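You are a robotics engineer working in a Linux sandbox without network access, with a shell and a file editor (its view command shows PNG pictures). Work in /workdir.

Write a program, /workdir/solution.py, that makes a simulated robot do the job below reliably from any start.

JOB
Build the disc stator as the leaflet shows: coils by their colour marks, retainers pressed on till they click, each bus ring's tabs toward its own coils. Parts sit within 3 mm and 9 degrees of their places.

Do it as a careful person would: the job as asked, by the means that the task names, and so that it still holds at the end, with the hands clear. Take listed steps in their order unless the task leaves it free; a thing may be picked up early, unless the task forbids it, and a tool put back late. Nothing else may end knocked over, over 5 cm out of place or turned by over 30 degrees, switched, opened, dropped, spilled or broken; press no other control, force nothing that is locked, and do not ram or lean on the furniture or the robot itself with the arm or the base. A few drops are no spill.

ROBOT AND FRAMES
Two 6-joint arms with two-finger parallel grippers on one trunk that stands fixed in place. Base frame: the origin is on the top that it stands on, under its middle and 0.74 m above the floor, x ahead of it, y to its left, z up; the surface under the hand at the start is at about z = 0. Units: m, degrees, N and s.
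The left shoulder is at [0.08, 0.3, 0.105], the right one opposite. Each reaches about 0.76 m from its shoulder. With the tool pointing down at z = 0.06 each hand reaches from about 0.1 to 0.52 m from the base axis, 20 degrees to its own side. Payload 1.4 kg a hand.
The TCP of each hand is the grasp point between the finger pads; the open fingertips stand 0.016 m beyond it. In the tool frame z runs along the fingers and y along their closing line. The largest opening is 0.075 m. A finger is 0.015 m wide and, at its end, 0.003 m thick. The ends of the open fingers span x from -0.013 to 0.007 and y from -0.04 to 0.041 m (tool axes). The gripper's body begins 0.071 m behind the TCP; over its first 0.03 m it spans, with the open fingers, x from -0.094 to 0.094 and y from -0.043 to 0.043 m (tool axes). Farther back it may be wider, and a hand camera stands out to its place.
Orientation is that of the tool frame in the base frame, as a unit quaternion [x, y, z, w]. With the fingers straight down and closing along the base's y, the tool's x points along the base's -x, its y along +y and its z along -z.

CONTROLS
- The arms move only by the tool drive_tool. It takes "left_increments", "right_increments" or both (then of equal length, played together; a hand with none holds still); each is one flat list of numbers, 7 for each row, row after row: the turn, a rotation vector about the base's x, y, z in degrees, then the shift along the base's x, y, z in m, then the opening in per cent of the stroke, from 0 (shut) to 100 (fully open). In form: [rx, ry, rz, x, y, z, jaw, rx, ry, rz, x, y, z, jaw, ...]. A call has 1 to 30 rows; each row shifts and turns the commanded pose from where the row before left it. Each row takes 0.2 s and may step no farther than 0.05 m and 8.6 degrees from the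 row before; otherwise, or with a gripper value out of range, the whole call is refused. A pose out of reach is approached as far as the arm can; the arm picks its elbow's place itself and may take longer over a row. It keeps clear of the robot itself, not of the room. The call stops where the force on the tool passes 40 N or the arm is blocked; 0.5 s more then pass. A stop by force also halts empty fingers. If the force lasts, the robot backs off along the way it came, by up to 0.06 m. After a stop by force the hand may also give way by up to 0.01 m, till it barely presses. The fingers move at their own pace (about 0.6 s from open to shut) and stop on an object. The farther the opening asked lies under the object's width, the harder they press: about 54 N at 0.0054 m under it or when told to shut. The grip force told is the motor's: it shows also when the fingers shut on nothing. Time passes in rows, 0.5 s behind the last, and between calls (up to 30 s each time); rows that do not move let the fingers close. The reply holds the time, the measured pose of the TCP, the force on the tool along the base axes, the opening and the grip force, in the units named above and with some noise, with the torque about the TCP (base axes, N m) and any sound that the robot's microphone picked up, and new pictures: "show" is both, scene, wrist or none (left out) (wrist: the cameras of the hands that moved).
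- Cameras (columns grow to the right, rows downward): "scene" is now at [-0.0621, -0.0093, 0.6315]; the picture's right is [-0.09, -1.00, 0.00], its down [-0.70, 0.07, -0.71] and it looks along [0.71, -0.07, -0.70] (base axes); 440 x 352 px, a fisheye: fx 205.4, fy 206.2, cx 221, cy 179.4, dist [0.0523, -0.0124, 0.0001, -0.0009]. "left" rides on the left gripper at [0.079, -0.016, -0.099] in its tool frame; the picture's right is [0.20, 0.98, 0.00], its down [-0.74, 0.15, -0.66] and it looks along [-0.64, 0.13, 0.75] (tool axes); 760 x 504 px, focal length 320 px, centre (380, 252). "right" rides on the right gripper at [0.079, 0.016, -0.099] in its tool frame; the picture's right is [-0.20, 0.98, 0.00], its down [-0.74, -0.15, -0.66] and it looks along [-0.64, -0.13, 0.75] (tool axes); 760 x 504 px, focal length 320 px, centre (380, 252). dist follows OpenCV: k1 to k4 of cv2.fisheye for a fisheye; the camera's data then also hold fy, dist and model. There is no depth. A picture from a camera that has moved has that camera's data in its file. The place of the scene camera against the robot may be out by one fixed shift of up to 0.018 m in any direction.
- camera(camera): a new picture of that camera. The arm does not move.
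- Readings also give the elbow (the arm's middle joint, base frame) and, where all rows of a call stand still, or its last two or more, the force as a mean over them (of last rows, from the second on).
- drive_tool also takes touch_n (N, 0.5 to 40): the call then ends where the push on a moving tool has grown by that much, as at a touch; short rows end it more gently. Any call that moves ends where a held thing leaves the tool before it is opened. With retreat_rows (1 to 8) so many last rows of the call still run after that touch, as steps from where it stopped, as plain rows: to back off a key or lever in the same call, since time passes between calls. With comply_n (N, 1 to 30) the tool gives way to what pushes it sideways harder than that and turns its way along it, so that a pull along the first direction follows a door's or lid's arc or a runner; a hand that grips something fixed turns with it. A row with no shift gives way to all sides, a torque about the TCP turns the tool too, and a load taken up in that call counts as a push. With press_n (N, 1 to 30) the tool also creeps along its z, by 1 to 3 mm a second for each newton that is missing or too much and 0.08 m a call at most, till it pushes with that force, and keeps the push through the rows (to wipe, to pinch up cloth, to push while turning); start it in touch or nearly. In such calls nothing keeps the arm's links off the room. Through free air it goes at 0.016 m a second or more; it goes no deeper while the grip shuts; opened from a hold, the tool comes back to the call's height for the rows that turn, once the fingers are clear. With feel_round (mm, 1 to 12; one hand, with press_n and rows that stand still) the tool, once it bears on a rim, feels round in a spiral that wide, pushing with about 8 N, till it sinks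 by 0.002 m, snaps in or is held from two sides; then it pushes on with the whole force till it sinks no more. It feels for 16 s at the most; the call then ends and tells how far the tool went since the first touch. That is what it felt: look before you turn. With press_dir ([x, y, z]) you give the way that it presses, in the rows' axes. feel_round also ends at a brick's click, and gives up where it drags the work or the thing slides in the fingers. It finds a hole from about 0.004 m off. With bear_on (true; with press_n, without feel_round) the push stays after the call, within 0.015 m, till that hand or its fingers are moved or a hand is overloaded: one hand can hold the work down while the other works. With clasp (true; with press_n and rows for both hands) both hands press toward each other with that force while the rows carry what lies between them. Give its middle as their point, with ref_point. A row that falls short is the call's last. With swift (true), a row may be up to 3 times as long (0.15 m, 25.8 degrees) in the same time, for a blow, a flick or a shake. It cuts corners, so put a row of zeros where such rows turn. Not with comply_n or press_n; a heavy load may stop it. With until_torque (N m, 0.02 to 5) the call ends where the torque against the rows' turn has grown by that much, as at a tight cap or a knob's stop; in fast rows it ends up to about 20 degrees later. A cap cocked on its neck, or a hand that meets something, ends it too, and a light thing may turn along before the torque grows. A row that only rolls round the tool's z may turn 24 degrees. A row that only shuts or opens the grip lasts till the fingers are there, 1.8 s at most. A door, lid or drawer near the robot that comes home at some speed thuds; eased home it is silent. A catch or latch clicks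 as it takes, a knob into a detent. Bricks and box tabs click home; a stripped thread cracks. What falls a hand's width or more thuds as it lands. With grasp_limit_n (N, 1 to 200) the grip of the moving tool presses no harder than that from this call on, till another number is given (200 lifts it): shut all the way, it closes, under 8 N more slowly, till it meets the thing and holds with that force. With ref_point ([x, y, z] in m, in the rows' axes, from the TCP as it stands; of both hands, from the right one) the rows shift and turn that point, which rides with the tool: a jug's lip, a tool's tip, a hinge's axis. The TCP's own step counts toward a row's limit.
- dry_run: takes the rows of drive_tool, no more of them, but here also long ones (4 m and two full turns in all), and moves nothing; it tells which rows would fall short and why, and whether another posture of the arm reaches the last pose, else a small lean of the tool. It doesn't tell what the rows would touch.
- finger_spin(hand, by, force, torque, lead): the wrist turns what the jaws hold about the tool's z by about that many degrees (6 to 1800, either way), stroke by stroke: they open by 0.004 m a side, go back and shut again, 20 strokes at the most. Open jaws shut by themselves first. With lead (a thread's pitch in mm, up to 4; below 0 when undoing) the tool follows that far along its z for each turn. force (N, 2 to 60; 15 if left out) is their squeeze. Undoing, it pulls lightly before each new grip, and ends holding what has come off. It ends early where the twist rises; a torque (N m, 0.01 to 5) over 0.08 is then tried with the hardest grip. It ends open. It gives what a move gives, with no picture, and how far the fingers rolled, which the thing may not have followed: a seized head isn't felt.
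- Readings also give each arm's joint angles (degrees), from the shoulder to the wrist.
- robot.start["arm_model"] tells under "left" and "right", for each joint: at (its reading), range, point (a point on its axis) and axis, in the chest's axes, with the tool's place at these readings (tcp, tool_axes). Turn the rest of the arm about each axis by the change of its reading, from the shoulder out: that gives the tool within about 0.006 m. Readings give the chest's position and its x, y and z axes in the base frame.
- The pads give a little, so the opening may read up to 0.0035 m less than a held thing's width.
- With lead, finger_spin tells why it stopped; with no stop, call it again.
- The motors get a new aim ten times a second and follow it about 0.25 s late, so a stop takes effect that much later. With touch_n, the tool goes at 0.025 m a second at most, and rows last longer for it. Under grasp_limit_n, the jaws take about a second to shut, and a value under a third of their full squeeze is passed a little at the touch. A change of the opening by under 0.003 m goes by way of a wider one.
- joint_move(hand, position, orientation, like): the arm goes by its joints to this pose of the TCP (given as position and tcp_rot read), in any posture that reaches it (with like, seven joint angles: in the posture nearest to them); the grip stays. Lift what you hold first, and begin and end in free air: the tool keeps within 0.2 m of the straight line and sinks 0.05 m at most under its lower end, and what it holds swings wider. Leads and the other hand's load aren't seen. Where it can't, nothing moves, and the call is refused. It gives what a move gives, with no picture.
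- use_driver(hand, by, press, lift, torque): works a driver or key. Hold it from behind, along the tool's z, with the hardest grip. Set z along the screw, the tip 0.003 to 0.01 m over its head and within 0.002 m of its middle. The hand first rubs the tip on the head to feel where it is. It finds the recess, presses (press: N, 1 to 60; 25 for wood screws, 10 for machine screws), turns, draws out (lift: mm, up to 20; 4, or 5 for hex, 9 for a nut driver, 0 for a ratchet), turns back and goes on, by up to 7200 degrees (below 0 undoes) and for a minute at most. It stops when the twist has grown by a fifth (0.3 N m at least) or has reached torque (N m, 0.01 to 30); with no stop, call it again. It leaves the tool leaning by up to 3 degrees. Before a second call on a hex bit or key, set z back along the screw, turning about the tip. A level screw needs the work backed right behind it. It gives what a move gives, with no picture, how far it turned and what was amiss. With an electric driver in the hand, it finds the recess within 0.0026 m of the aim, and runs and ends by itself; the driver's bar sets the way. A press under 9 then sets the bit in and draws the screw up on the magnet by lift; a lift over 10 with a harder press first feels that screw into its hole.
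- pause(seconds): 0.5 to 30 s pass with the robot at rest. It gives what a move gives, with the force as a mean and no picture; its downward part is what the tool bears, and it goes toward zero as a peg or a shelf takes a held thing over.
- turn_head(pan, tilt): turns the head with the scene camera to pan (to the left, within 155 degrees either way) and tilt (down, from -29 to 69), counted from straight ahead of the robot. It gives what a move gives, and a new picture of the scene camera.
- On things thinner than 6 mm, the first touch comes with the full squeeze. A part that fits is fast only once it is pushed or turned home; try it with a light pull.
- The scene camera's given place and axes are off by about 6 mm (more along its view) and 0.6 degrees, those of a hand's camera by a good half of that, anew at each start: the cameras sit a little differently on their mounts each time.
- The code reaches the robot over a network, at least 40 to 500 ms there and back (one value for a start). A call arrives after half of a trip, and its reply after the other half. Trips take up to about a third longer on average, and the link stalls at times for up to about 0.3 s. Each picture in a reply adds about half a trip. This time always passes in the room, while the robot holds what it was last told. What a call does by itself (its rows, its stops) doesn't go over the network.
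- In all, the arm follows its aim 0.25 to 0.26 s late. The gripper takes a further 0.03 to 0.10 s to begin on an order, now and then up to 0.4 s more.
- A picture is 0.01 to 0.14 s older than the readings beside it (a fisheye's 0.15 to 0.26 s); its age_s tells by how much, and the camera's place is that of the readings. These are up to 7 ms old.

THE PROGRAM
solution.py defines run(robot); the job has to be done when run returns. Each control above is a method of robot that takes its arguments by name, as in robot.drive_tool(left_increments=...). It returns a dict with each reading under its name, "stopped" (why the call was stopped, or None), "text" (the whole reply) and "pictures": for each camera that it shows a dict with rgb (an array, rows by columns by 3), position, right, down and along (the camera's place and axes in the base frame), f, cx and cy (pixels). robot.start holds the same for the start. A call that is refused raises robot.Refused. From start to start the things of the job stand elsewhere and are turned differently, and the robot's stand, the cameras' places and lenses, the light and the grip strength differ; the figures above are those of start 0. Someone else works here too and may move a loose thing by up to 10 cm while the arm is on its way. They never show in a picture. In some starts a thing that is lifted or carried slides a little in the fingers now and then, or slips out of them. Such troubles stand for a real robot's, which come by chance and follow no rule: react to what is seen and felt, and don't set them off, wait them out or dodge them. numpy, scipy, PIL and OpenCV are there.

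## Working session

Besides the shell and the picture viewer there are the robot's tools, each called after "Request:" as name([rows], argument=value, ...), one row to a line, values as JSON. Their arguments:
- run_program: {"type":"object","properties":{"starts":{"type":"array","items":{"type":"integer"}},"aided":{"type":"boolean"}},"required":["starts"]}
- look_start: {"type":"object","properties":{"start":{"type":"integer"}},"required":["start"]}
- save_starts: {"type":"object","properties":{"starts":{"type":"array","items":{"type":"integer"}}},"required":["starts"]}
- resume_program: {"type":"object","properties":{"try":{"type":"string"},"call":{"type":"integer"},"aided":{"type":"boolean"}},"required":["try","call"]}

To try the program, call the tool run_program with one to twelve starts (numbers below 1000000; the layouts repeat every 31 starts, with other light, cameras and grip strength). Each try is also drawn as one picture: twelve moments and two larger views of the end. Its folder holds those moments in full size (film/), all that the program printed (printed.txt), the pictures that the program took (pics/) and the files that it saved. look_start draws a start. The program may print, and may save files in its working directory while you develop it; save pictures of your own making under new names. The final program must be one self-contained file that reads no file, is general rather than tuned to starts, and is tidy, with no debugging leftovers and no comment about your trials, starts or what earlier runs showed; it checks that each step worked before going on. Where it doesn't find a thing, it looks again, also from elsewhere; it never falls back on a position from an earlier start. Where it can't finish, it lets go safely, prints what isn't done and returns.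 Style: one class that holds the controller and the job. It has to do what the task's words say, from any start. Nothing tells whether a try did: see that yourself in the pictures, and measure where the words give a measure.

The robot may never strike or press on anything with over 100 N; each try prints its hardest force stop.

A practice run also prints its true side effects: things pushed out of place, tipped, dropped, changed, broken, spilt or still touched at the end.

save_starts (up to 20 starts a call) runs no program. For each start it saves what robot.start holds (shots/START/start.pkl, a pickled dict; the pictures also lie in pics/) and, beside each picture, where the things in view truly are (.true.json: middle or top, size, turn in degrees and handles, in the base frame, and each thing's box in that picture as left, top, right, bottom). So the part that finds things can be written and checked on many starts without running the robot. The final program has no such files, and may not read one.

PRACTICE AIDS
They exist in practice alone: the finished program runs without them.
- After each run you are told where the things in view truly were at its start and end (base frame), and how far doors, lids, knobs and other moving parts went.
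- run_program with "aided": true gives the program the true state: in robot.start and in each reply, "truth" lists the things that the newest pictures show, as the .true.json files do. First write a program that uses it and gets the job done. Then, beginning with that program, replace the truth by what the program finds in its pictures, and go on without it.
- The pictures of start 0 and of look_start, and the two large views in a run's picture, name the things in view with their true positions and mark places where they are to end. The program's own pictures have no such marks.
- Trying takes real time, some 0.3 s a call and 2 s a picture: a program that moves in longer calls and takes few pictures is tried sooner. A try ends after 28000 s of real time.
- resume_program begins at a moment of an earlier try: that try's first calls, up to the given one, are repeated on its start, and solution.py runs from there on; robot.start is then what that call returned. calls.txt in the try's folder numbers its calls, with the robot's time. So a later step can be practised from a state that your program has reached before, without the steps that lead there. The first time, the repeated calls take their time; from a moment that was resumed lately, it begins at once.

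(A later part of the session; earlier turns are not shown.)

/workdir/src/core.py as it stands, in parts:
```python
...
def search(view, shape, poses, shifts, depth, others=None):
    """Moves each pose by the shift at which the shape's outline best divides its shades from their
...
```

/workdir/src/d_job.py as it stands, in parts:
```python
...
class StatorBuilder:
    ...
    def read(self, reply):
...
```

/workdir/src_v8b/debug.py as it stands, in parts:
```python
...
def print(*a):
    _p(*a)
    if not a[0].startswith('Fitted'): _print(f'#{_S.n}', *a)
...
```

Request:
run_program(starts=[137,146,147,148,149,150,151,152,153,154,155,156], aided=true)

```text
start 137: the program ran to its end; ended at 791 s after 509 calls; force stops 0; side effects: none; picture: runs/043_start137/film.png
truly, at the start (base frame, m): red coil middle [0.359, 0.441, 0.016], turned 136.0 degrees; yellow coil middle [0.139, 0.447, 0.016], turned 30.0 degrees; blue coil middle [0.374, 0.669, 0.016], turned -99.0 degrees; blue coil middle [0.473, 0.46, 0.016], turned 151.0 degrees; red coil middle [0.303, 0.532, 0.016], turned 176.0 degrees; yellow coil middle [0.562, 0.652, 0.016], turned -89.0 degrees; red bus ring middle [0.424, -0.06, 0.004], turned -139.0 degrees; yellow bus ring middle [0.479, -0.194, 0.004], turned 42.0 degrees; blue bus ring middle [0.276, -0.047, 0.004], turned 117.0 degrees; coil retainer middle [0.256, 0.154, 0.006], turned -117.0 degrees; coil retainer middle [0.272, 0.082, 0.006], turned 143.0 degrees; coil retainer middle [0.362, 0.101, 0.006], turned -160.0 degrees; coil retainer middle [0.339, 0.051, 0.006], turned 79.0 degrees; coil retainer middle [0.425, 0.126, 0.006], turned -151.0 degrees; coil retainer middle [0.443, 0.069, 0.006],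 turned -154.0 degrees; stator yoke middle [0.32, 0.28, 0.034], turned -90.0 degrees
truly, at the end (base frame, m): red coil middle [0.321, 0.229, 0.026], turned -90.0 degrees; yellow coil middle [0.364, 0.255, 0.026], turned -30.0 degrees; blue coil middle [0.277, 0.254, 0.026], turned -150.0 degrees; blue coil middle [0.365, 0.305, 0.026], turned 30.0 degrees; red coil middle [0.321, 0.331, 0.026], turned 90.0 degrees; yellow coil middle [0.276, 0.305, 0.026], turned 150.0 degrees; red bus ring middle [0.32, 0.28, 0.041], turned 90.0 degrees; yellow bus ring middle [0.32, 0.28, 0.049], turned -30.0 degrees; blue bus ring middle [0.32, 0.28, 0.057], turned -150.0 degrees; coil retainer middle [0.32, 0.331, 0.04], turned 65.0 degrees; coil retainer middle [0.276, 0.305, 0.04], turned -174.0 degrees; coil retainer middle [0.276, 0.254, 0.04], turned -44.0 degrees; coil retainer middle [0.32, 0.229, 0.04], turned 62.0 degrees; coil retainer middle [0.364, 0.254, 0.04], turned -108.0 degrees; coil retainer middle [0.364, 0.305, 0.04], turned -31.0 degrees; stator yoke middle [0.32, 0.28, 0.034], turned -90.0 degrees
#53 Planning afresh for a red coil: it is no longer as it lay.
#140 Planning afresh for a yellow coil: it is no longer as it lay.
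#509 The stator is built.
#509 cpu 56 real 627

start 146: the program ran to its end; ended at 680 s after 484 calls; force stops 0; side effects: none; picture: runs/043_start146/film.png
truly, at the start (base frame, m): red coil middle [0.337, 0.234, 0.016], turned 0.0 degrees; yellow coil middle [0.211, 0.298, 0.016], turned -19.0 degrees; blue coil middle [0.332, 0.44, 0.016], turned -108.0 degrees; blue coil middle [0.428, 0.227, 0.016], turned -13.0 degrees; red coil middle [0.477, 0.389, 0.016], turned -130.0 degrees; yellow coil middle [0.378, 0.32, 0.016], turned 135.0 degrees; red bus ring middle [0.587, -0.208, 0.004], turned 112.0 degrees; yellow bus ring middle [0.412, -0.351, 0.004], turned -8.0 degrees; blue bus ring middle [0.288, -0.174, 0.004], turned -96.0 degrees; coil retainer middle [0.19, -0.004, 0.006], turned 25.0 degrees; coil retainer middle [0.082, -0.093, 0.006], turned 105.0 degrees; coil retainer middle [0.246, -0.045, 0.006], turned -158.0 degrees; coil retainer middle [0.379, -0.077, 0.006], turned 167.0 degrees; coil retainer middle [0.464, -0.118, 0.006], turned 164.0 degrees; coil retainer middle [0.37, -0.227, 0.006], turned -167.0 degrees; stator yoke middle [0.32, 0.08, 0.034], turned -90.0 degrees
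truly, at the end (base frame, m): red coil middle [0.321, 0.131, 0.026], turned 90.0 degrees; yellow coil middle [0.277, 0.106, 0.026], turned 150.0 degrees; blue coil middle [0.276, 0.054, 0.026], turned -150.0 degrees; blue coil middle [0.364, 0.105, 0.026], turned 30.0 degrees; red coil middle [0.321, 0.029, 0.026], turned -90.0 degrees; yellow coil middle [0.365, 0.054, 0.026], turned -30.0 degrees; red bus ring middle [0.32, 0.08, 0.041], turned 90.0 degrees; blue bus ring middle [0.32, 0.08, 0.057], turned -150.0 degrees; coil retainer middle [0.32, 0.131, 0.04], turned 24.0 degrees; coil retainer middle [0.364, 0.105, 0.04], turned -76.0 degrees; coil retainer middle [0.276, 0.105, 0.04], turned -120.0 degrees; coil retainer middle [0.276, 0.054, 0.04], turned 134.0 degrees; coil retainer middle [0.32, 0.029, 0.04], turned 154.0 degrees; coil retainer middle [0.364, 0.054, 0.04], turned -100.0 degrees; stator yoke middle [0.32, 0.08, 0.034], turned -90.0 degrees
#484 The stator is built.
#484 cpu 49 real 558

start 147: the program ran to its end; ended at 728 s after 500 calls; force stops 0; side effects: none; picture: runs/043_start147/film.png
truly, at the start (base frame, m): red coil middle [0.258, 0.32, 0.016], turned 166.0 degrees; yellow coil middle [0.295, 0.453, 0.016], turned 130.0 degrees; blue coil middle [0.298, 0.615, 0.016], turned 47.0 degrees; blue coil middle [0.349, 0.357, 0.016], turned -145.0 degrees; red coil middle [0.438, 0.431, 0.016], turned 38.0 degrees; yellow coil middle [0.477, 0.525, 0.016], turned -44.0 degrees; red bus ring middle [0.405, -0.131, 0.004], turned -28.0 degrees; yellow bus ring middle [0.33, -0.262, 0.004], turned 37.0 degrees; blue bus ring middle [0.132, -0.093, 0.004], turned -155.0 degrees; coil retainer middle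 [0.157, 0.048, 0.006], turned 75.0 degrees; coil retainer middle [0.205, -0.031, 0.006], turned -155.0 degrees; coil retainer middle [0.278, 0.007, 0.006], turned -45.0 degrees; coil retainer middle [0.26, -0.084, 0.006], turned -172.0 degrees; coil retainer middle [0.347, 0.043, 0.006], turned -4.0 degrees; coil retainer middle [0.429, -0.05, 0.006], turned 92.0 degrees; stator yoke middle [0.27, 0.18, 0.034], turned -90.0 degrees
truly, at the end (base frame, m): red coil middle [0.27, 0.231, 0.026], turned 90.0 degrees; yellow coil middle [0.226, 0.206, 0.026], turned 150.0 degrees; blue coil middle [0.314, 0.205, 0.026], turned 30.0 degrees; blue coil middle [0.227, 0.154, 0.026], turned -150.0 degrees; red coil middle [0.271, 0.129, 0.026], turned -90.0 degrees; yellow coil middle [0.314, 0.155, 0.026], turned -30.0 degrees; red bus ring middle [0.27, 0.18, 0.041], turned 90.0 degrees; yellow bus ring middle [0.27, 0.18, 0.049], turned 151.0 degrees; blue bus ring middle [0.27, 0.18, 0.057], turned -150.0 degrees; coil retainer middle [0.27, 0.231, 0.04], turned -88.0 degrees; coil retainer middle [0.226, 0.205, 0.04], turned -88.0 degrees; coil retainer middle [0.226, 0.154, 0.04], turned -106.0 degrees; coil retainer middle [0.314, 0.154, 0.04], turned 130.0 degrees; coil retainer middle [0.27, 0.129, 0.04], turned -10.0 degrees; coil retainer middle [0.314, 0.205, 0.04], turned -89.0 degrees; stator yoke middle [0.27, 0.18, 0.034], turned -90.0 degrees
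#210 Planning afresh for a retainer: it slipped out of the fingers.
#500 The stator is built.
#500 cpu 48 real 591

start 148: the program ran to its end; ended at 692 s after 503 calls; force stops 0; side effects: none; picture: runs/043_start148/film.png
truly, at the start (base frame, m): red coil middle [0.32, 0.389, 0.016], turned 15.0 degrees; blue coil middle [0.219, 0.586, 0.016], turned 53.0 degrees; blue coil middle [0.396, 0.291, 0.016], turned 22.0 degrees; red coil middle [0.324, 0.47, 0.016], turned -144.0 degrees; red bus ring middle [0.391, -0.196, 0.004], turned -74.0 degrees; yellow bus ring middle [0.35, -0.375, 0.004], turned -19.0 degrees; blue bus ring middle [0.178, -0.206, 0.004], turned -124.0 degrees; coil retainer middle [0.18, 0.014, 0.006], turned 90.0 degrees; coil retainer middle [0.223, -0.053, 0.006], turned 155.0 degrees; coil retainer middle [0.413, 0.004, 0.006], turned 120.0 degrees; coil retainer middle [0.318, -0.091, 0.006], turned 157.0 degrees; coil retainer middle [0.486, 0.006, 0.006], turned 4.0 degrees; coil retainer middle [0.313, -0.014, 0.006], turned 171.0 degrees; stator yoke middle [0.32, 0.13, 0.034], turned -90.0 degrees; leaflet middle [0.633, 0.078, 0.133], turned -95.0 degrees
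truly, at the end (base frame, m): red coil middle [0.32, 0.181, 0.026], turned 90.0 degrees; yellow coil middle [0.276, 0.156, 0.026], turned 150.0 degrees; blue coil middle [0.364, 0.155, 0.026], turned 30.0 degrees; blue coil middle [0.276, 0.104, 0.026], turned -150.0 degrees; red coil middle [0.321, 0.079, 0.026], turned -90.0 degrees; yellow coil middle [0.364, 0.105, 0.026], turned -30.0 degrees; red bus ring middle [0.32, 0.13, 0.041], turned 89.0 degrees; yellow bus ring middle [0.32, 0.13, 0.049], turned -30.0 degrees; blue bus ring middle [0.32, 0.13, 0.057], turned 30.0 degrees; coil retainer middle [0.32, 0.181, 0.04], turned -32.0 degrees; coil retainer middle [0.276, 0.156, 0.04], turned -147.0 degrees; coil retainer middle [0.32, 0.079, 0.04], turned -27.0 degrees; coil retainer middle [0.364, 0.105, 0.04], turned -85.0 degrees; coil retainer middle [0.364, 0.156, 0.04], turned 179.0 degrees; coil retainer middle [0.276, 0.105, 0.04], turned 110.0 degrees; stator yoke middle [0.32, 0.13, 0.034], turned -90.0 degrees
#68 Planning afresh for a red coil: it is no longer as it lay.
#98 Planning afresh for a red coil: it slipped out of the fingers.
#444 Planning afresh for a yellow bus ring: it slipped out of the fingers.
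#503 The stator is built.
#503 cpu 46 real 571

start 149: the program ran to its end; ended at 1033 s after 624 calls; force stops 0; side effects: none; picture: runs/043_start149/film.png
truly, at the start (base frame, m): red coil middle [0.306, 0.235, 0.016], turned 94.0 degrees; yellow coil middle [0.337, 0.417, 0.016], turned -47.0 degrees; blue coil middle [0.403, 0.581, 0.016], turned -103.0 degrees; blue coil middle [0.351, 0.328, 0.016], turned -67.0 degrees; red coil middle [0.444, 0.397, 0.016], turned -89.0 degrees; yellow coil middle [0.507, 0.506, 0.016], turned 37.0 degrees; red bus ring middle [0.432, -0.284, 0.004], turned -94.0 degrees; yellow bus ring middle [0.228, -0.34, 0.004], turned 93.0 degrees; blue bus ring middle [0.331, -0.255, 0.004], turned -82.0 degrees; coil retainer middle [0.108, -0.031, 0.006], turned 123.0 degrees; coil retainer middle [0.127, -0.114, 0.006], turned -154.0 degrees; coil retainer middle [0.323, -0.059, 0.006], turned 161.0 degrees; coil retainer middle [0.267, -0.166, 0.006], turned -168.0 degrees; coil retainer middle [0.329, -0.113, 0.006], turned -136.0 degrees; coil retainer middle [0.437, -0.15, 0.006], turned -21.0 degrees; stator yoke middle [0.32, 0.08, 0.034], turned -90.0 degrees
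truly, at the end (base frame, m): red coil middle [0.321, 0.131, 0.026], turned 90.0 degrees; yellow coil middle [0.276, 0.105, 0.026], turned 150.0 degrees; blue coil middle [0.364, 0.105, 0.026], turned 30.0 degrees; blue coil middle [0.276, 0.054, 0.026], turned -150.0 degrees; red coil middle [0.32, 0.029, 0.026], turned -90.0 degrees; yellow coil middle [0.364, 0.054, 0.026], turned -30.0 degrees; red bus ring middle [0.32, 0.08, 0.041], turned -90.0 degrees; blue bus ring middle [0.32, 0.08, 0.057], turned 30.0 degrees; coil retainer middle [0.364, 0.054, 0.04], turned -175.0 degrees; coil retainer middle [0.364, 0.105, 0.04], turned 171.0 degrees; coil retainer middle [0.32, 0.131, 0.04], turned 32.0 degrees; coil retainer middle [0.276, 0.054, 0.04], turned -168.0 degrees; coil retainer middle [0.276, 0.105, 0.04], turned 163.0 degrees; coil retainer middle [0.32, 0.029, 0.04], turned 29.0 degrees; stator yoke middle [0.32, 0.08, 0.034], turned -90.0 degrees
#129 Planning afresh for a yellow coil: it slipped out of the fingers.
#185 Planning afresh for a yellow coil: it slipped out of the fingers.
#281 Planning afresh for a retainer: it slipped out of the fingers.
#291 Planning afresh for a retainer: it is no longer as it lay.
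#296 Planning afresh for a retainer: it is no longer as it lay.
#299 Planning afresh for a retainer: it is no longer as it lay.
#538 Planning afresh for a red bus ring: the hand cannot bring it onto that seat as it is held.
#624 The stator is built.
#624 cpu 61 real 754

start 150: the program ran to its end; ended at 729 s after 553 calls; force stops 0; side effects: none; picture: runs/043_start150/film.png
truly, at the start (base frame, m): red coil middle [0.248, 0.28, 0.016], turned -44.0 degrees; yellow coil middle [0.365, 0.278, 0.016], turned -47.0 degrees; blue coil middle [0.364, 0.368, 0.016], turned 122.0 degrees; blue coil middle [0.469, 0.14, 0.016], turned 117.0 degrees; red coil middle [0.56, 0.385, 0.016], turned 21.0 degrees; yellow coil middle [0.538, 0.474, 0.016], turned 74.0 degrees; red bus ring middle [0.374, -0.228, 0.004], turned -166.0 degrees; yellow bus ring middle [0.368, -0.35, 0.004], turned -19.0 degrees; blue bus ring middle [0.184, -0.082, 0.004], turned -93.0 degrees; coil retainer middle [0.181, 0.023, 0.006], turned -148.0 degrees; coil retainer middle [0.26, -0.079, 0.006], turned 171.0 degrees; coil retainer middle [0.486, -0.025, 0.006], turned 7.0 degrees; coil retainer middle [0.337, -0.115, 0.006], turned -178.0 degrees; coil retainer middle [0.389, -0.075, 0.006], turned 41.0 degrees; coil retainer middle [0.463, -0.105, 0.006], turned 172.0 degrees; stator yoke middle [0.32, 0.08, 0.034], turned -90.0 degrees
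truly, at the end (base frame, m): red coil middle [0.321, 0.029, 0.026], turned -90.0 degrees; yellow coil middle [0.276, 0.105, 0.026], turned 150.0 degrees; blue coil middle [0.364, 0.106, 0.026], turned 30.0 degrees; blue coil middle [0.277, 0.054, 0.026], turned -150.0 degrees; red coil middle [0.321, 0.131, 0.026], turned 91.0 degrees; yellow coil middle [0.364, 0.054, 0.026], turned -30.0 degrees; red bus ring middle [0.32, 0.08, 0.041], turned -90.0 degrees; yellow bus ring middle [0.32, 0.08, 0.049], turned -30.0 degrees; blue bus ring middle [0.32, 0.08, 0.057], turned 30.0 degrees; coil retainer middle [0.32, 0.131, 0.04], turned -146.0 degrees; coil retainer middle [0.276, 0.106, 0.04], turned 127.0 degrees; coil retainer middle [0.32, 0.029, 0.04], turned -36.0 degrees; coil retainer middle [0.276, 0.055, 0.04], turned -95.0 degrees; coil retainer middle [0.364, 0.055, 0.04], turned 103.0 degrees; coil retainer middle [0.364, 0.106, 0.04], turned -127.0 degrees; stator yoke middle [0.32, 0.08, 0.034], turned -90.0 degrees
#191 Planning afresh for a yellow coil: it does not go onto its seat.
#553 The stator is built.
#553 cpu 53 real 620

start 151: the program ran to its end; ended at 679 s after 518 calls; force stops 0; side effects: none; picture: runs/043_start151/film.png
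truly, at the start (base frame, m): red coil middle [0.165, 0.202, 0.016], turned -44.0 degrees; yellow coil middle [0.293, 0.291, 0.016], turned -94.0 degrees; blue coil middle [0.188, 0.501, 0.016], turned 169.0 degrees; blue coil middle [0.409, 0.217, 0.016], turned 79.0 degrees; red coil middle [0.343, 0.382, 0.016], turned -76.0 degrees; yellow coil middle [0.421, 0.372, 0.016], turned 139.0 degrees; red bus ring middle [0.333, -0.233, 0.004], turned 10.0 degrees; yellow bus ring middle [0.263, -0.383, 0.004], turned -166.0 degrees; blue bus ring middle [0.185, -0.233, 0.004], turned -86.0 degrees; coil retainer middle [0.181, 0.039, 0.006], turned -51.0 degrees; coil retainer middle [0.19, -0.097, 0.006], turned 136.0 degrees; coil retainer middle [0.345, -0.067, 0.006], turned -110.0 degrees; coil retainer middle [0.248, -0.077, 0.006], turned 10.0 degrees; coil retainer middle [0.436, -0.087, 0.006], turned 92.0 degrees; coil retainer middle [0.327, -0.135, 0.006], turned -98.0 degrees; leaflet middle [0.618, 0.19, 0.133], turned -102.0 degrees
truly, at the end (base frame, m): red coil middle [0.321, 0.029, 0.026], turned -90.0 degrees; yellow coil middle [0.276, 0.105, 0.026], turned 150.0 degrees; blue coil middle [0.365, 0.105, 0.026], turned 30.0 degrees; blue coil middle [0.276, 0.054, 0.026], turned -150.0 degrees; red coil middle [0.32, 0.131, 0.026], turned 90.0 degrees; yellow coil middle [0.365, 0.055, 0.026], turned -30.0 degrees; red bus ring middle [0.32, 0.08, 0.041], turned 90.0 degrees; yellow bus ring middle [0.32, 0.08, 0.049], turned 150.0 degrees; blue bus ring middle [0.32, 0.08, 0.057], turned 30.0 degrees; coil retainer middle [0.32, 0.131, 0.04], turned -54.0 degrees; coil retainer middle [0.276, 0.106, 0.04], turned 71.0 degrees; coil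 retainer middle [0.364, 0.055, 0.04], turned 174.0 degrees; coil retainer middle [0.276, 0.055, 0.04], turned 94.0 degrees; coil retainer middle [0.364, 0.106, 0.04], turned 152.0 degrees; coil retainer middle [0.32, 0.029, 0.04], turned 38.0 degrees; stator yoke middle [0.32, 0.08, 0.034], turned -90.0 degrees
#518 The stator is built.
#518 cpu 42 real 556

start 152: the program ran to its end; ended at 959 s after 548 calls; force stops 0; side effects: none; picture: runs/043_start152/film.png
truly, at the start (base frame, m): red coil middle [0.283, 0.224, 0.016], turned -136.0 degrees; yellow coil middle [0.259, 0.354, 0.016], turned 126.0 degrees; blue coil middle [0.359, 0.515, 0.016], turned -156.0 degrees; blue coil middle [0.346, 0.301, 0.016], turned 108.0 degrees; red coil middle [0.485, 0.341, 0.016], turned 107.0 degrees; yellow coil middle [0.558, 0.354, 0.016], turned -176.0 degrees; red bus ring middle [0.391, -0.244, 0.004], turned -81.0 degrees; yellow bus ring middle [0.214, -0.314, 0.004], turned 104.0 degrees; blue bus ring middle [0.184, -0.176, 0.004], turned -62.0 degrees; coil retainer middle [0.154, -0.002, 0.006], turned 26.0 degrees; coil retainer middle [0.379, -0.109, 0.006], turned -176.0 degrees; coil retainer middle [0.287, -0.08, 0.006], turned -166.0 degrees; coil retainer middle [0.396, -0.044, 0.006], turned -24.0 degrees; coil retainer middle [0.46, -0.085, 0.006], turned -60.0 degrees; coil retainer middle [0.453, -0.15, 0.006], turned -89.0 degrees; stator yoke middle [0.32, 0.08, 0.034], turned -90.0 degrees
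truly, at the end (base frame, m): red coil middle [0.321, 0.029, 0.026], turned -90.0 degrees; yellow coil middle [0.365, 0.054, 0.026], turned -30.0 degrees; blue coil middle [0.276, 0.054, 0.026], turned -150.0 degrees; blue coil middle [0.364, 0.106, 0.026], turned 30.0 degrees; red coil middle [0.32, 0.132, 0.026], turned 90.0 degrees; yellow coil middle [0.276, 0.106, 0.026], turned 150.0 degrees; blue bus ring middle [0.32, 0.08, 0.057], turned 30.0 degrees; coil retainer middle [0.32, 0.131, 0.04], turned -15.0 degrees; coil retainer middle [0.276, 0.054, 0.04], turned -86.0 degrees; coil retainer middle [0.276, 0.105, 0.04], turned -56.0 degrees; coil retainer middle [0.32, 0.029, 0.04], turned 177.0 degrees; coil retainer middle [0.364, 0.105, 0.04], turned 100.0 degrees; coil retainer middle [0.364, 0.054, 0.04], turned -45.0 degrees; stator yoke middle [0.32, 0.08, 0.034], turned -90.0 degrees
#248 Planning afresh for a retainer: it slipped out of the fingers.
#419 Planning afresh for a retainer: it is no longer as it lay.
#493 Planning afresh for a yellow bus ring: it slipped out of the fingers.
#548 The stator is built.
#548 cpu 54 real 682

start 153: the program ran to its end; ended at 740 s after 512 calls; force stops 0; side effects: none; picture: runs/043_start153/film.png
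truly, at the start (base frame, m): red coil middle [0.297, 0.247, 0.016], turned -6.0 degrees; yellow coil middle [0.201, 0.312, 0.016], turned -134.0 degrees; blue coil middle [0.153, 0.458, 0.016], turned -22.0 degrees; blue coil middle [0.411, 0.146, 0.016], turned -24.0 degrees; red coil middle [0.523, 0.255, 0.016], turned 43.0 degrees; yellow coil middle [0.421, 0.518, 0.016], turned -146.0 degrees; red bus ring middle [0.442, -0.299, 0.004], turned -52.0 degrees; yellow bus ring middle [0.31, -0.386, 0.004], turned 146.0 degrees; blue bus ring middle [0.176, -0.283, 0.004], turned 109.0 degrees; coil retainer middle [0.235, -0.125, 0.006], turned 68.0 degrees; coil retainer middle [0.157, -0.102, 0.006], turned -129.0 degrees; coil retainer middle [0.171, -0.045, 0.006], turned -150.0 degrees; coil retainer middle [0.335, -0.215, 0.006], turned 103.0 degrees; coil retainer middle [0.359, -0.086, 0.006], turned -153.0 degrees; coil retainer middle [0.402, -0.024, 0.006], turned 146.0 degrees; stator yoke middle [0.27, 0.08, 0.034], turned -90.0 degrees
truly, at the end (base frame, m): red coil middle [0.27, 0.131, 0.026], turned 90.0 degrees; yellow coil middle [0.226, 0.105, 0.026], turned 150.0 degrees; blue coil middle [0.226, 0.054, 0.026], turned -150.0 degrees; blue coil middle [0.314, 0.105, 0.026], turned 30.0 degrees; red coil middle [0.271, 0.029, 0.026], turned -90.0 degrees; yellow coil middle [0.314, 0.054, 0.026], turned -30.0 degrees; red bus ring middle [0.27, 0.08, 0.041], turned 90.0 degrees; yellow bus ring middle [0.27, 0.08, 0.049], turned 150.0 degrees; blue bus ring middle [0.27, 0.08, 0.057], turned -151.0 degrees; coil retainer middle [0.226, 0.055, 0.04], turned 155.0 degrees; coil retainer middle [0.226, 0.106, 0.04], turned -157.0 degrees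; coil retainer middle [0.27, 0.131, 0.04], turned 177.0 degrees; coil retainer middle [0.314, 0.055, 0.04], turned 44.0 degrees; coil retainer middle [0.314, 0.106, 0.04], turned -65.0 degrees; coil retainer middle [0.27, 0.029, 0.04], turned -155.0 degrees; stator yoke middle [0.27, 0.08, 0.034], turned -90.0 degrees
#73 Planning afresh for a red coil: it is no longer as it lay.
#433 Planning afresh for a yellow bus ring: it slipped out of the fingers.
#512 The stator is built.
#512 cpu 44 real 587

start 154: the program ran to its end; ended at 778 s after 469 calls; force stops 0; side effects: none; picture: runs/043_start154/film.png
truly, at the start (base frame, m): red coil middle [0.287, 0.258, 0.016], turned 85.0 degrees; yellow coil middle [0.234, 0.351, 0.016], turned 5.0 degrees; blue coil middle [0.287, 0.532, 0.016], turned 105.0 degrees; blue coil middle [0.493, 0.147, 0.016], turned 137.0 degrees; red coil middle [0.463, 0.284, 0.016], turned -170.0 degrees; yellow coil middle [0.5, 0.459, 0.016], turned 173.0 degrees; red bus ring middle [0.37, -0.254, 0.004], turned 79.0 degrees; yellow bus ring middle [0.229, -0.361, 0.004], turned -33.0 degrees; blue bus ring middle [0.202, -0.129, 0.004], turned 78.0 degrees; coil retainer middle [0.218, -0.049, 0.006], turned -122.0 degrees; coil retainer middle [0.294, -0.106, 0.006], turned 175.0 degrees; coil retainer middle [0.348, -0.055, 0.006], turned 46.0 degrees; coil retainer middle [0.415, -0.104, 0.006], turned 168.0 degrees; coil retainer middle [0.501, -0.007, 0.006], turned 79.0 degrees; coil retainer middle [0.447, -0.055, 0.006], turned -21.0 degrees; stator yoke middle [0.32, 0.08, 0.034], turned -90.0 degrees
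truly, at the end (base frame, m): red coil middle [0.321, 0.131, 0.026], turned 91.0 degrees; yellow coil middle [0.276, 0.106, 0.026], turned 150.0 degrees; blue coil middle [0.365, 0.106, 0.026], turned 30.0 degrees; blue coil middle [0.276, 0.054, 0.026], turned -150.0 degrees; red coil middle [0.321, 0.029, 0.026], turned -90.0 degrees; yellow coil middle [0.364, 0.054, 0.026], turned -30.0 degrees; red bus ring middle [0.32, 0.08, 0.041], turned 90.0 degrees; yellow bus ring middle [0.32, 0.08, 0.049], turned -30.0 degrees; blue bus ring middle [0.32, 0.08, 0.057], turned -150.0 degrees; coil retainer middle [0.32, 0.131, 0.04], turned -125.0 degrees; coil retainer middle [0.276, 0.055, 0.04], turned 162.0 degrees; coil retainer middle [0.276, 0.106, 0.04], turned -45.0 degrees; coil retainer middle [0.364, 0.055, 0.04], turned -144.0 degrees; coil retainer middle [0.32, 0.029, 0.04], turned 6.0 degrees; coil retainer middle [0.364, 0.106, 0.04], turned -89.0 degrees; stator yoke middle [0.32, 0.08, 0.034], turned -90.0 degrees
#469 The stator is built.
#469 cpu 45 real 605

start 155: the program ran to its end; ended at 772 s after 516 calls; force stops 0; side effects: none; picture: runs/043_start155/film.png
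truly, at the start (base frame, m): red coil middle [0.279, 0.255, 0.016], turned -112.0 degrees; blue coil middle [0.295, 0.453, 0.016], turned -147.0 degrees; blue coil middle [0.404, 0.217, 0.016], turned -14.0 degrees; red coil middle [0.487, 0.355, 0.016], turned -97.0 degrees; yellow coil middle [0.399, 0.371, 0.016], turned -2.0 degrees; red bus ring middle [0.536, -0.26, 0.004], turned 101.0 degrees; yellow bus ring middle [0.337, -0.374, 0.004], turned 71.0 degrees; blue bus ring middle [0.193, -0.174, 0.004], turned -128.0 degrees; coil retainer middle [0.187, 0.02, 0.006], turned 146.0 degrees; coil retainer middle [0.394, -0.1, 0.006], turned -157.0 degrees; coil retainer middle [0.26, -0.099, 0.006], turned 152.0 degrees; coil retainer middle [0.383, -0.152, 0.006], turned -175.0 degrees; coil retainer middle [0.491, -0.116, 0.006], turned -172.0 degrees; coil retainer middle [0.312, -0.204, 0.006], turned -123.0 degrees; stator yoke middle [0.32, 0.08, 0.034], turned -90.0 degrees; leaflet middle [0.648, 0.08, 0.133], turned -86.0 degrees
truly, at the end (base frame, m): red coil middle [0.321, 0.029, 0.026], turned -90.0 degrees; yellow coil middle [0.365, 0.054, 0.026], turned -30.0 degrees; blue coil middle [0.364, 0.105, 0.026], turned 30.0 degrees; blue coil middle [0.276, 0.054, 0.026], turned -150.0 degrees; red coil middle [0.321, 0.13, 0.026], turned 90.0 degrees; yellow coil middle [0.276, 0.106, 0.026], turned 150.0 degrees; red bus ring middle [0.32, 0.08, 0.041], turned -90.0 degrees; yellow bus ring middle [0.32, 0.08, 0.049], turned -30.0 degrees; blue bus ring middle [0.32, 0.08, 0.057], turned 30.0 degrees; coil retainer middle [0.32, 0.131, 0.04], turned 144.0 degrees; coil retainer middle [0.364, 0.054, 0.04], turned 105.0 degrees; coil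 retainer middle [0.276, 0.105, 0.04], turned 91.0 degrees; coil retainer middle [0.276, 0.054, 0.04], turned 109.0 degrees; coil retainer middle [0.364, 0.105, 0.04], turned 116.0 degrees; coil retainer middle [0.32, 0.029, 0.04], turned -60.0 degrees; stator yoke middle [0.32, 0.08, 0.034], turned -90.0 degrees
#516 The stator is built.
#516 cpu 50 real 612

start 156: the program ran to its end; ended at 594 s after 480 calls; force stops 0; side effects: none; picture: runs/043_start156/film.png
truly, at the start (base frame, m): red coil middle [0.224, 0.243, 0.016], turned 8.0 degrees; yellow coil middle [0.302, 0.325, 0.016], turned 178.0 degrees; blue coil middle [0.373, 0.343, 0.016], turned 87.0 degrees; blue coil middle [0.403, 0.248, 0.016], turned -39.0 degrees; red coil middle [0.558, 0.39, 0.016], turned -25.0 degrees; yellow coil middle [0.414, 0.439, 0.016], turned -110.0 degrees; red bus ring middle [0.429, -0.221, 0.004], turned 72.0 degrees; yellow bus ring middle [0.295, -0.336, 0.004], turned 30.0 degrees; blue bus ring middle [0.221, -0.226, 0.004], turned -7.0 degrees; coil retainer middle [0.196, -0.064, 0.006], turned -165.0 degrees; coil retainer middle [0.255, -0.094, 0.006], turned -76.0 degrees; coil retainer middle [0.366, -0.053, 0.006], turned 152.0 degrees; coil retainer middle [0.437, -0.066, 0.006], turned 166.0 degrees; coil retainer middle [0.33, -0.124, 0.006], turned 126.0 degrees; coil retainer middle [0.487, -0.064, 0.006], turned -92.0 degrees; stator yoke middle [0.32, 0.08, 0.034], turned -90.0 degrees
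truly, at the end (base frame, m): red coil middle [0.321, 0.131, 0.026], turned 90.0 degrees; yellow coil middle [0.276, 0.106, 0.026], turned 150.0 degrees; blue coil middle [0.365, 0.105, 0.026], turned 30.0 degrees; blue coil middle [0.277, 0.054, 0.026], turned -150.0 degrees; red coil middle [0.321, 0.029, 0.026], turned -90.0 degrees; yellow coil middle [0.364, 0.055, 0.026], turned -30.0 degrees; blue bus ring middle [0.32, 0.08, 0.057], turned 31.0 degrees; coil retainer middle [0.32, 0.131, 0.04], turned 169.0 degrees; coil retainer middle [0.276, 0.105, 0.04], turned -145.0 degrees; coil retainer middle [0.32, 0.029, 0.04], turned 8.0 degrees; coil retainer middle [0.364, 0.054, 0.04], turned -178.0 degrees; coil retainer middle [0.276, 0.054, 0.04], turned -144.0 degrees; coil retainer middle [0.364, 0.105, 0.04], turned -177.0 degrees; stator yoke middle [0.32, 0.08, 0.034], turned -90.0 degrees
#480 The stator is built.
#480 cpu 45 real 532
```

```bash
cd /workdir; grep -E "#(1[4-9][0-9]|20[0-9]) " runs/043_start150/dbg.txt | cut -c1-170 | head -70; echo; grep -E "#(27[5-9]|2[89][0-9]|30[0-9]) " runs/043_start149/dbg.txt | cut -c1-210
```

```text
  #142 held [ 0.01  0.04  0.07 -0.16 -0.03 -0.33] 0.99 77 w 0.0326 
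#142 insert left seat [25.6 44.3 23.7 60.   0. ] held [  0.1   0.1  16.2 -89.6 179.5]
  #144 held [-0.01  0.05 -0.17 -0.28  0.07  0.04] 0.85 66 w 0.0326 
     #144 yoke [318.5  79.8   0.5  89.5   0.2] 0.83 321/1.00 215 ERR [ 2.44  0.68 37.22  0.06 -0.3   0.15]  cpu 0.0
  #146 held [-0.02  0.04 -0.06 -0.25 -0.16 -0.01] 0.89 70 w 0.0326 
     #146 yoke [318.7  80.3   0.4  89.6   0.2] 0.82 309/1.00 219 ERR [ 0.55  1.17 24.59 -0.22 -0.35 -0.22]  cpu 0.0
  #148 held [-0.   -0.01 -0.01  0.   -0.09  0.12] 0.90 71 w 0.0326 
     #148 yoke [318.8  80.5   0.7  89.7   0.2] 0.83 310/0.99 217 ERR [-0.29  0.97 24.   -0.17 -0.21 -0.08]  cpu 0.0
  #150 held [ 0.03  0.01  0.02 -0.03  0.03 -0.2 ] 0.86 68 w 0.0326 
     #150 yoke [319.2  81.2   0.8  89.7   0.3] 0.83 311/1.00 219 ERR [-0.23  0.19 24.46 -0.22 -0.08 -0.19]  cpu 0.0
  #151 {'touch_n': 6} F [0.4, -1.7, 0.6] z 0.0412 w 0.0326 stopped in row 12 (left hand): TOUCH
  #152 held [ 0.04  0.24  0.04 -0.38  0.09 -0.03] 0.85 67 w 0.0326 
     #152 yoke [319.   80.9   0.8  89.7   0.2] 0.87 327/0.98 246 ERR [-0.1  -0.11  0.18 -1.04  0.34 -0.32]  cpu 0.0
  #155 CHECK -0.22 0.97 88 [-0.31 -0.26 -0.22 -0.36  0.52  0.28] 
#156 t=209.9 choose left yellow coil [533.3 475.4  11.7  73.8   0.8] pitch 24 w 0.033 cost 5.0 cpu 0.1
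  #158 refind [534.8 475.5  14.2  73.8   0.3] tool [528.4 475.6  68.8 163.3 156.3] cpu 0.1
  #161 refind [534.2 474.6  12.9  73.4   0.2] tool [533.1 475.2  31.9 164.  156.4] cpu 0.1
  #163 refind [533.7 476.   14.   73.4   0.2] tool [531.5 475.8  28.  163.8 156.3] cpu 0.1
  #166 held [-0.2  -0.32  0.19  0.18 -0.13  0.06] 0.96 75 w 0.0324 
#166 insert left seat [ -25.6  -44.3   23.7 -120.     0. ] held [  0.1   1.5  13.9  90.2 155.9]
  #168 held [ 0.01 -0.1  -0.11  0.04 -0.12 -0.06] 0.95 75 w 0.0324 
     #168 yoke [319.   80.7  -0.5  89.5   0.3] 0.71 205/0.96 107 ERR [-1.33  0.39 35.52  0.36  0.46  0.1 ]  cpu 0.0
  #170 held [ 0.01 -0.07 -0.01 -0.06 -0.02  0.05] 0.96 76 w 0.0324 
     #170 yoke [318.2  80.4  -0.5  89.4   0.3] 0.70 209/0.97 99 ERR [ 1.23  0.05 25.37  0.2  -0.06  0.04]  cpu 0.0
  #172 held [ 0.01 -0.03 -0.02  0.    0.01  0.  ] 0.97 77 w 0.0324 
     #172 yoke [318.5  80.8  -0.3  89.5   0.3] 0.71 211/0.96 98 ERR [ 1.1  -0.56 24.42  0.03 -0.03  0.04]  cpu 0.0
  #174 held [ 0.   -0.01  0.01 -0.02 -0.06  0.05] 0.97 77 w 0.0324 
     #174 yoke [319.3  81.   -0.   89.7   0.5] 0.72 217/0.92 96 ERR [-0.56 -0.16 24.26  0.17  0.39 -0.02]  cpu 0.0
  #175 {'touch_n': 6} F [1.3, -1.2, -1.5] z 0.0615 w 0.0324 stopped in row 4 (left hand): TOUCH
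  #176 held [-0.01 -0.   -0.01  0.02 -0.   -0.02] 0.96 76 w 0.0324 
     #176 yoke [319.1  80.8   0.   89.6   0.5] 0.71 214/0.97 105 ERR [-1.35  0.16 23.54  0.17  0.34  0.04]  cpu 0.0
  #178 held [-0.   -0.   -0.01  0.01  0.02 -0.08] 0.96 76 w 0.0324 
     #178 yoke [319.4  81.2   0.1  89.6   0.4] 0.70 207/0.95 100 ERR [-0.33  0.05 27.63  0.13  0.2  -0.04]  cpu 0.0
  #179 {'touch_n': 6} F [-2.1, 1.4, 0.4] z 0.0617 w 0.0324 stopped in row 6 (left hand): TOUCH
  #180 held [ 0.02 -0.    0.01 -0.01 -0.01  0.13] 0.96 76 w 0.0324 
     #180 yoke [319.1  81.2  -0.3  89.7   0.4] 0.71 215/0.94 99 ERR [-0.06  0.1  24.23  0.16  0.01  0.04]  cpu 0.0
  #182 held [-0.01 -0.01 -0.02  0.02 -0.02 -0.11] 0.94 74 w 0.0324 
     #182 yoke [318.6  80.7   0.4  89.5   0.3] 0.70 207/0.95 100 ERR [-0.03  0.04 27.72  0.1  -0.01 -0.  ]  cpu 0.0
  #184 held [-0.01 -0.    0.01 -0.03  0.02 -0.02] 0.96 76 w 0.0324 
     #184 yoke [318.3  80.    0.   89.4   0.4] 0.72 213/0.94 100 ERR [-0.99  0.05 26.7   0.13  0.2  -0.03]  cpu 0.0
  #186 held [ 0.02  0.   -0.   -0.01  0.03 -0.02] 0.96 76 w 0.0324 
     #186 yoke [319.2  81.2  -0.2  89.6   0.4] 0.71 209/0.98 102 ERR [-0.37 -0.95 25.54 -0.24 -0.14 -0.08]  cpu 0.0
  #188 held [-0.01 -0.01 -0.01  0.02 -0.    0.02] 0.94 74 w 0.0324 
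     #188 yoke [318.2  80.1  -0.2  89.4   0.4] 0.68 204/0.97 101 ERR [ 0.28 -0.2  25.98 -0.18 -0.14 -0.02]  cpu 0.0
  #189 {'touch_n': 6} F [-0.7, 0.1, -1.1] z 0.0619 w 0.0324 stopped in row 4 (left hand): TOUCH
  #190 held [ 0.01 -0.    0.01 -0.03 -0.01  0.02] 0.95 75 w 0.0324 
     #190 yoke [318.4  80.5  -0.1  89.5   0.4] 0.69 206/0.98 102 ERR [ 0.45 -0.26 24.4  -0.21 -0.42 -0.02]  cpu 0.0
#191 insert left seat [ -25.6  -44.3   23.7 -120.     0. ] held [  0.2   1.7  14.   90.3 156. ]
  #193 held [ 0.   -0.03 -0.04  0.08 -0.04  0.1 ] 0.94 74 w 0.0324 
     #193 yoke [318.5  80.3  -0.4  89.4   0.3] 0.70 201/0.96 106 ERR [-0.9  -0.92 35.05 -0.13  0.49  0.05]  cpu 0.0
  #195 held [-0.    0.02  0.03 -0.06  0.04 -0.1 ] 0.96 76 w 0.0324 
     #195 yoke [318.5  80.6  -0.5  89.5   0.3] 0.72 212/0.97 102 ERR [ 0.81 -0.37 26.26  0.12  0.28 -0.07]  cpu 0.1
  #197 held [-0.    0.01  0.01 -0.   -0.02  0.06] 0.96 76 w 0.0324 
     #197 yoke [319.1  81.1  -0.3  89.7   0.5] 0.70 209/0.94 98 ERR [-0.01 -0.27 24.19  0.18  0.13 -0.08]  cpu 0.0
  #198 {'touch_n': 6} F [-1.4, -0.7, 0.6] z 0.0618 w 0.0324 stopped in row 4 (left hand): TOUCH
  #199 held [-0.    0.    0.01  0.01 -0.    0.05] 0.96 76 w 0.0324 
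     #199 yoke [319.   81.   -0.4  89.6   0.4] 0.71 213/0.96 100 ERR [-0.45 -0.24 24.2   0.2   0.13 -0.02]  cpu 0.0
  #201 held [ 0.01  0.02 -0.03  0.03 -0.01 -0.21] 0.92 73 w 0.0324 
     #201 yoke [319.4  81.5  -0.2  89.6   0.3] 0.70 203/0.98 101 ERR [ 2.09 -0.35 29.71  0.11 -0.23 -0.16]  cpu 0.0
  #203 held [-0.03 -0.    0.05 -0.02 -0.05  0.25] 0.97 77 w 0.0324 
     #203 yoke [319.3  81.    0.   89.5   0.4] 0.71 213/0.98 105 ERR [-1.12 -0.1  24.42  0.21  0.17  0.46]  cpu 0.0
  #205 held [ 0.01  0.01 -0.   -0.    0.01 -0.09] 0.96 76 w 0.0324 
     #205 yoke [319.3  81.5  -0.4  89.7   0.3] 0.71 212/0.96 102 ERR [-0.95  0.54 27.2   0.09  0.09  0.05]  cpu 0.0
  #207 held [-0.   -0.01 -0.    0.01  0.04  0.04] 0.96 76 w 0.0324 
     #207 yoke [319.2  81.   -0.3  89.6   0.3] 0.68 206/0.97 102 ERR [ 0.17  0.48 25.11  0.09  0.13  0.11]  cpu 0.0
  #208 {'touch_n': 6} F [-0.9, 0.4, 0.1] z 0.0375 w 0.0324 stopped in row 12 (left hand): TOUCH
  #209 held [-0.08 -0.01  0.15 -0.25  0.04 -0.  ] 0.87 69 w 0.0324 
     #209 yoke [318.4  81.   -0.2  89.5   0.4] 0.63 197/0.99 105 ERR [-0.16  2.16 -0.   -0.1   0.4   0.3 ]  cpu 0.0

  #276 refind [ 127.9 -115.4    6.8   -4.5    0.4] tool [ 129.7 -118.1   21.4  -93.4  178.9] cpu 0.3
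  #279 held [ 0.06  1.19  0.31 -0.46 -0.03  0.  ] 0.88 59 w 0.0266 
#279 insert right seat [ -25.6   44.3   40.2 -150.     0. ] held [ -0.1  -2.4  14.  -88.8 178.8]
  #280 {} F [0.6, 2.0, -0.2] z 0.1233 w 0.0001 heard: thud | stopped in row 12 (right hand): the held thing left the tool; the commanded pose is now the measured one
#281 look [ 233.9   12.   118.4 -142.2  178.7] 0 retainer
  #285 notice cpu 2.4 +retainer[226.4  80.3  62.    4.4  65.8] +retainer[ 233.9   -4.4   13.  -153.6   89.7]
#289 t=478.7 choose right retainer [226.4  80.3  62.    4.4  65.8] pitch -13 w 0.028 cost 23.6 cpu 0.5
    #291 notice cpu 2.4 -retainer[226.4  80.3  62.    4.4  65.8] +retainer[235.6  74.8  21.   -2.5  74.5]
#294 t=490.7 choose left retainer [235.6  74.8  21.   -2.5  74.5] pitch 24 w 0.028 cost 60.1 cpu 0.4
    #296 notice cpu 1.5 +retainer[226.5  78.6  23.1  -3.3  47.2]
#297 t=495.1 choose left retainer [226.5  78.6  23.1  -3.3  47.2] pitch -0 w 0.028 cost 25.1 cpu 0.4
    #299 notice cpu 1.4 -retainer[226.5  78.6  23.1  -3.3  47.2]
#303 t=505.8 choose right retainer [ 267.6 -167.9    5.3    1.7    0.6] pitch -1 w 0.028 cost 1.5 cpu 1.2
  #305 refind [ 267.1 -167.3    3.6    1.7    0.1] tool [ 264.1 -169.4   60.3 -148.2  179.8] cpu 0.9
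  #308 refind [ 267.  -166.7    3.     1.1    0.4] tool [ 265.7 -169.    20.  -148.4  179.7] cpu 0.3
```

```bash
cd /workdir; python3 dev/show.py 043_start149 0 285 291 296 299; python3 - <<'E'
import re,glob,numpy as np
rows=[]
for f in sorted(glob.glob('/workdir/runs/0[34][0-9]_start*/dbg.txt')):
    L=open(f).read().split('\n'); name=None; prev=None
    for i,l in enumerate(L):
        m=re.search(r'choose (left|right) (.*?) \[',l)
        if m: name=m[2]
        m=re.search(r'ERR \[(.*?)\]',l)
        if m and 'yoke' in l:
            e=np.array(m[1].split(),float)
            if i>=2 and "{'touch_n': 6}" in L[i-2] and prev is not None: rows.append((f[14:26],name,prev,e,L[i-2].strip()[:5]))
            prev=e
print(len(rows))
for kind in('coil','retainer','ring'):
    R=[r for r in rows if kind in r[1]]; bad=[r for r in R if r[3][2]>3.5]
    print(kind,len(R),len(bad))
    for r in bad[-28:]: print('   ',r[0],r[4],'before %.1f h %.1f'%(np.hypot(*r[2][:2]),r[2][2]),'after %.1f h %.1f'%(np.hypot(*r[3][:2]),r[3][2]))
E
grep -n "entry" src/a_geometry.py
```

```text
285 [('yoke', 1.0, 137), ('retainer', 0.91, 97), ('retainer', 0.97, 86), ('retainer', 0.93, 99), ('retainer', 0.96, 103), ('retainer', 0.94, 51), ('retainer', 0.68, 52), ('retainer', 0.89, 95)]
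291 [('yoke', 0.99, 107), ('retainer', 0.99, 105), ('retainer', 0.97, 92), ('retainer', 0.64, 50), ('retainer', 0.65, 51), ('retainer', 0.68, 73)]
296 [('yoke', 0.97, 144), ('retainer', 0.94, 101), ('retainer', 0.95, 102), ('retainer', 0.64, 49), ('retainer', 0.53, 41), ('retainer', 0.92, 98)]
299 [('yoke', 1.0, 91), ('retainer', 0.99, 106), ('retainer', 0.99, 106), ('retainer', 0.53, 57), ('retainer', 0.53, 42), ('retainer', 0.85, 91)]
948
coil 613 26
    031_start102 #107  before 0.2 h 26.4 after 0.6 h 25.9
    031_start102 #113  before 0.6 h 26.4 after 0.6 h 25.4
    032_start123 #197  before 0.6 h 24.5 after 0.4 h 24.6
    033_start126 #94 { before 0.6 h 25.3 after 0.9 h 24.7
    033_start126 #169  before 0.7 h 25.5 after 0.7 h 24.6
    035_start3/d #294  before 0.4 h 24.2 after 0.4 h 24.2
    037_start0/d #126  before 0.8 h 24.9 after 0.7 h 24.6
    037_start4/d #181  before 0.7 h 24.4 after 0.5 h 23.8
    038_start0/d #212  before 1.0 h 26.6 after 1.5 h 24.6
    038_start4/d #400  before 0.5 h 25.6 after 0.3 h 24.4
    038_start4/d #404  before 0.3 h 26.4 after 0.3 h 24.4
    038_start4/d #412  before 0.7 h 25.7 after 0.7 h 24.4
    038_start4/d #421  before 0.7 h 24.2 after 0.8 h 24.2
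    038_start4/d #433  before 1.0 h 26.2 after 1.5 h 19.0
    039_start0/d #291  before 0.5 h 27.1 after 1.5 h 24.4
    039_start3/d #303  before 0.7 h 26.0 after 0.9 h 24.9
    039_start5/d #225  before 0.9 h 24.5 after 0.9 h 24.5
    039_start5/d #233  before 0.7 h 26.8 after 0.7 h 24.8
    041_start16/ #218  before 0.8 h 25.9 after 0.9 h 24.3
    042_start141 #156  before 0.4 h 26.2 after 0.2 h 25.3
    042_start145 #165  before 0.4 h 24.3 after 0.4 h 24.3
    042_start145 #173  before 0.5 h 26.0 after 0.8 h 24.4
    043_start150 #175  before 0.6 h 24.3 after 1.4 h 23.5
    043_start150 #179  before 0.3 h 27.6 after 0.1 h 24.2
    043_start150 #189  before 0.3 h 26.0 after 0.5 h 24.4
    043_start150 #198  before 0.3 h 24.2 after 0.5 h 24.2
retainer 54 11
    031_start110 #322  before 0.5 h 8.8 after 1.2 h 4.6
    032_start116 #385  before 0.5 h 10.8 after 0.3 h 5.6
    033_start127 #382  before 0.2 h 9.2 after 0.2 h 8.2
    033_start127 #396  before 0.5 h 10.1 after 0.8 h 6.9
    033_start128 #436  before 0.5 h 9.3 after 1.5 h 6.0
    033_start128 #452  before 0.9 h 9.4 after 0.6 h 5.7
    035_start4/d #467  before 0.5 h 9.4 after 0.7 h 5.8
    035_start4/d #475  before 0.7 h 10.7 after 1.4 h 5.8
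    035_start4/d #481  before 0.4 h 11.6 after 0.6 h 5.1
    037_start3/d #392  before 0.4 h 11.0 after 0.5 h 7.0
    040_start11/ #578  before 0.9 h 8.5 after 1.0 h 6.8
ring 281 0
280:                      grips=ways, rests=rests, entry=TOOTH_TOP * MM, repeat=360)
294:                      lifted([(0, 0), *polygon(7, 8)], -6), grips=ways, rests=rests, entry=PIN_TOP * MM, repeat=15)
308:                      grips=ways, rests=[rest(UP, 0, 30)], entry=POST_TOP * MM, repeat=180)
```

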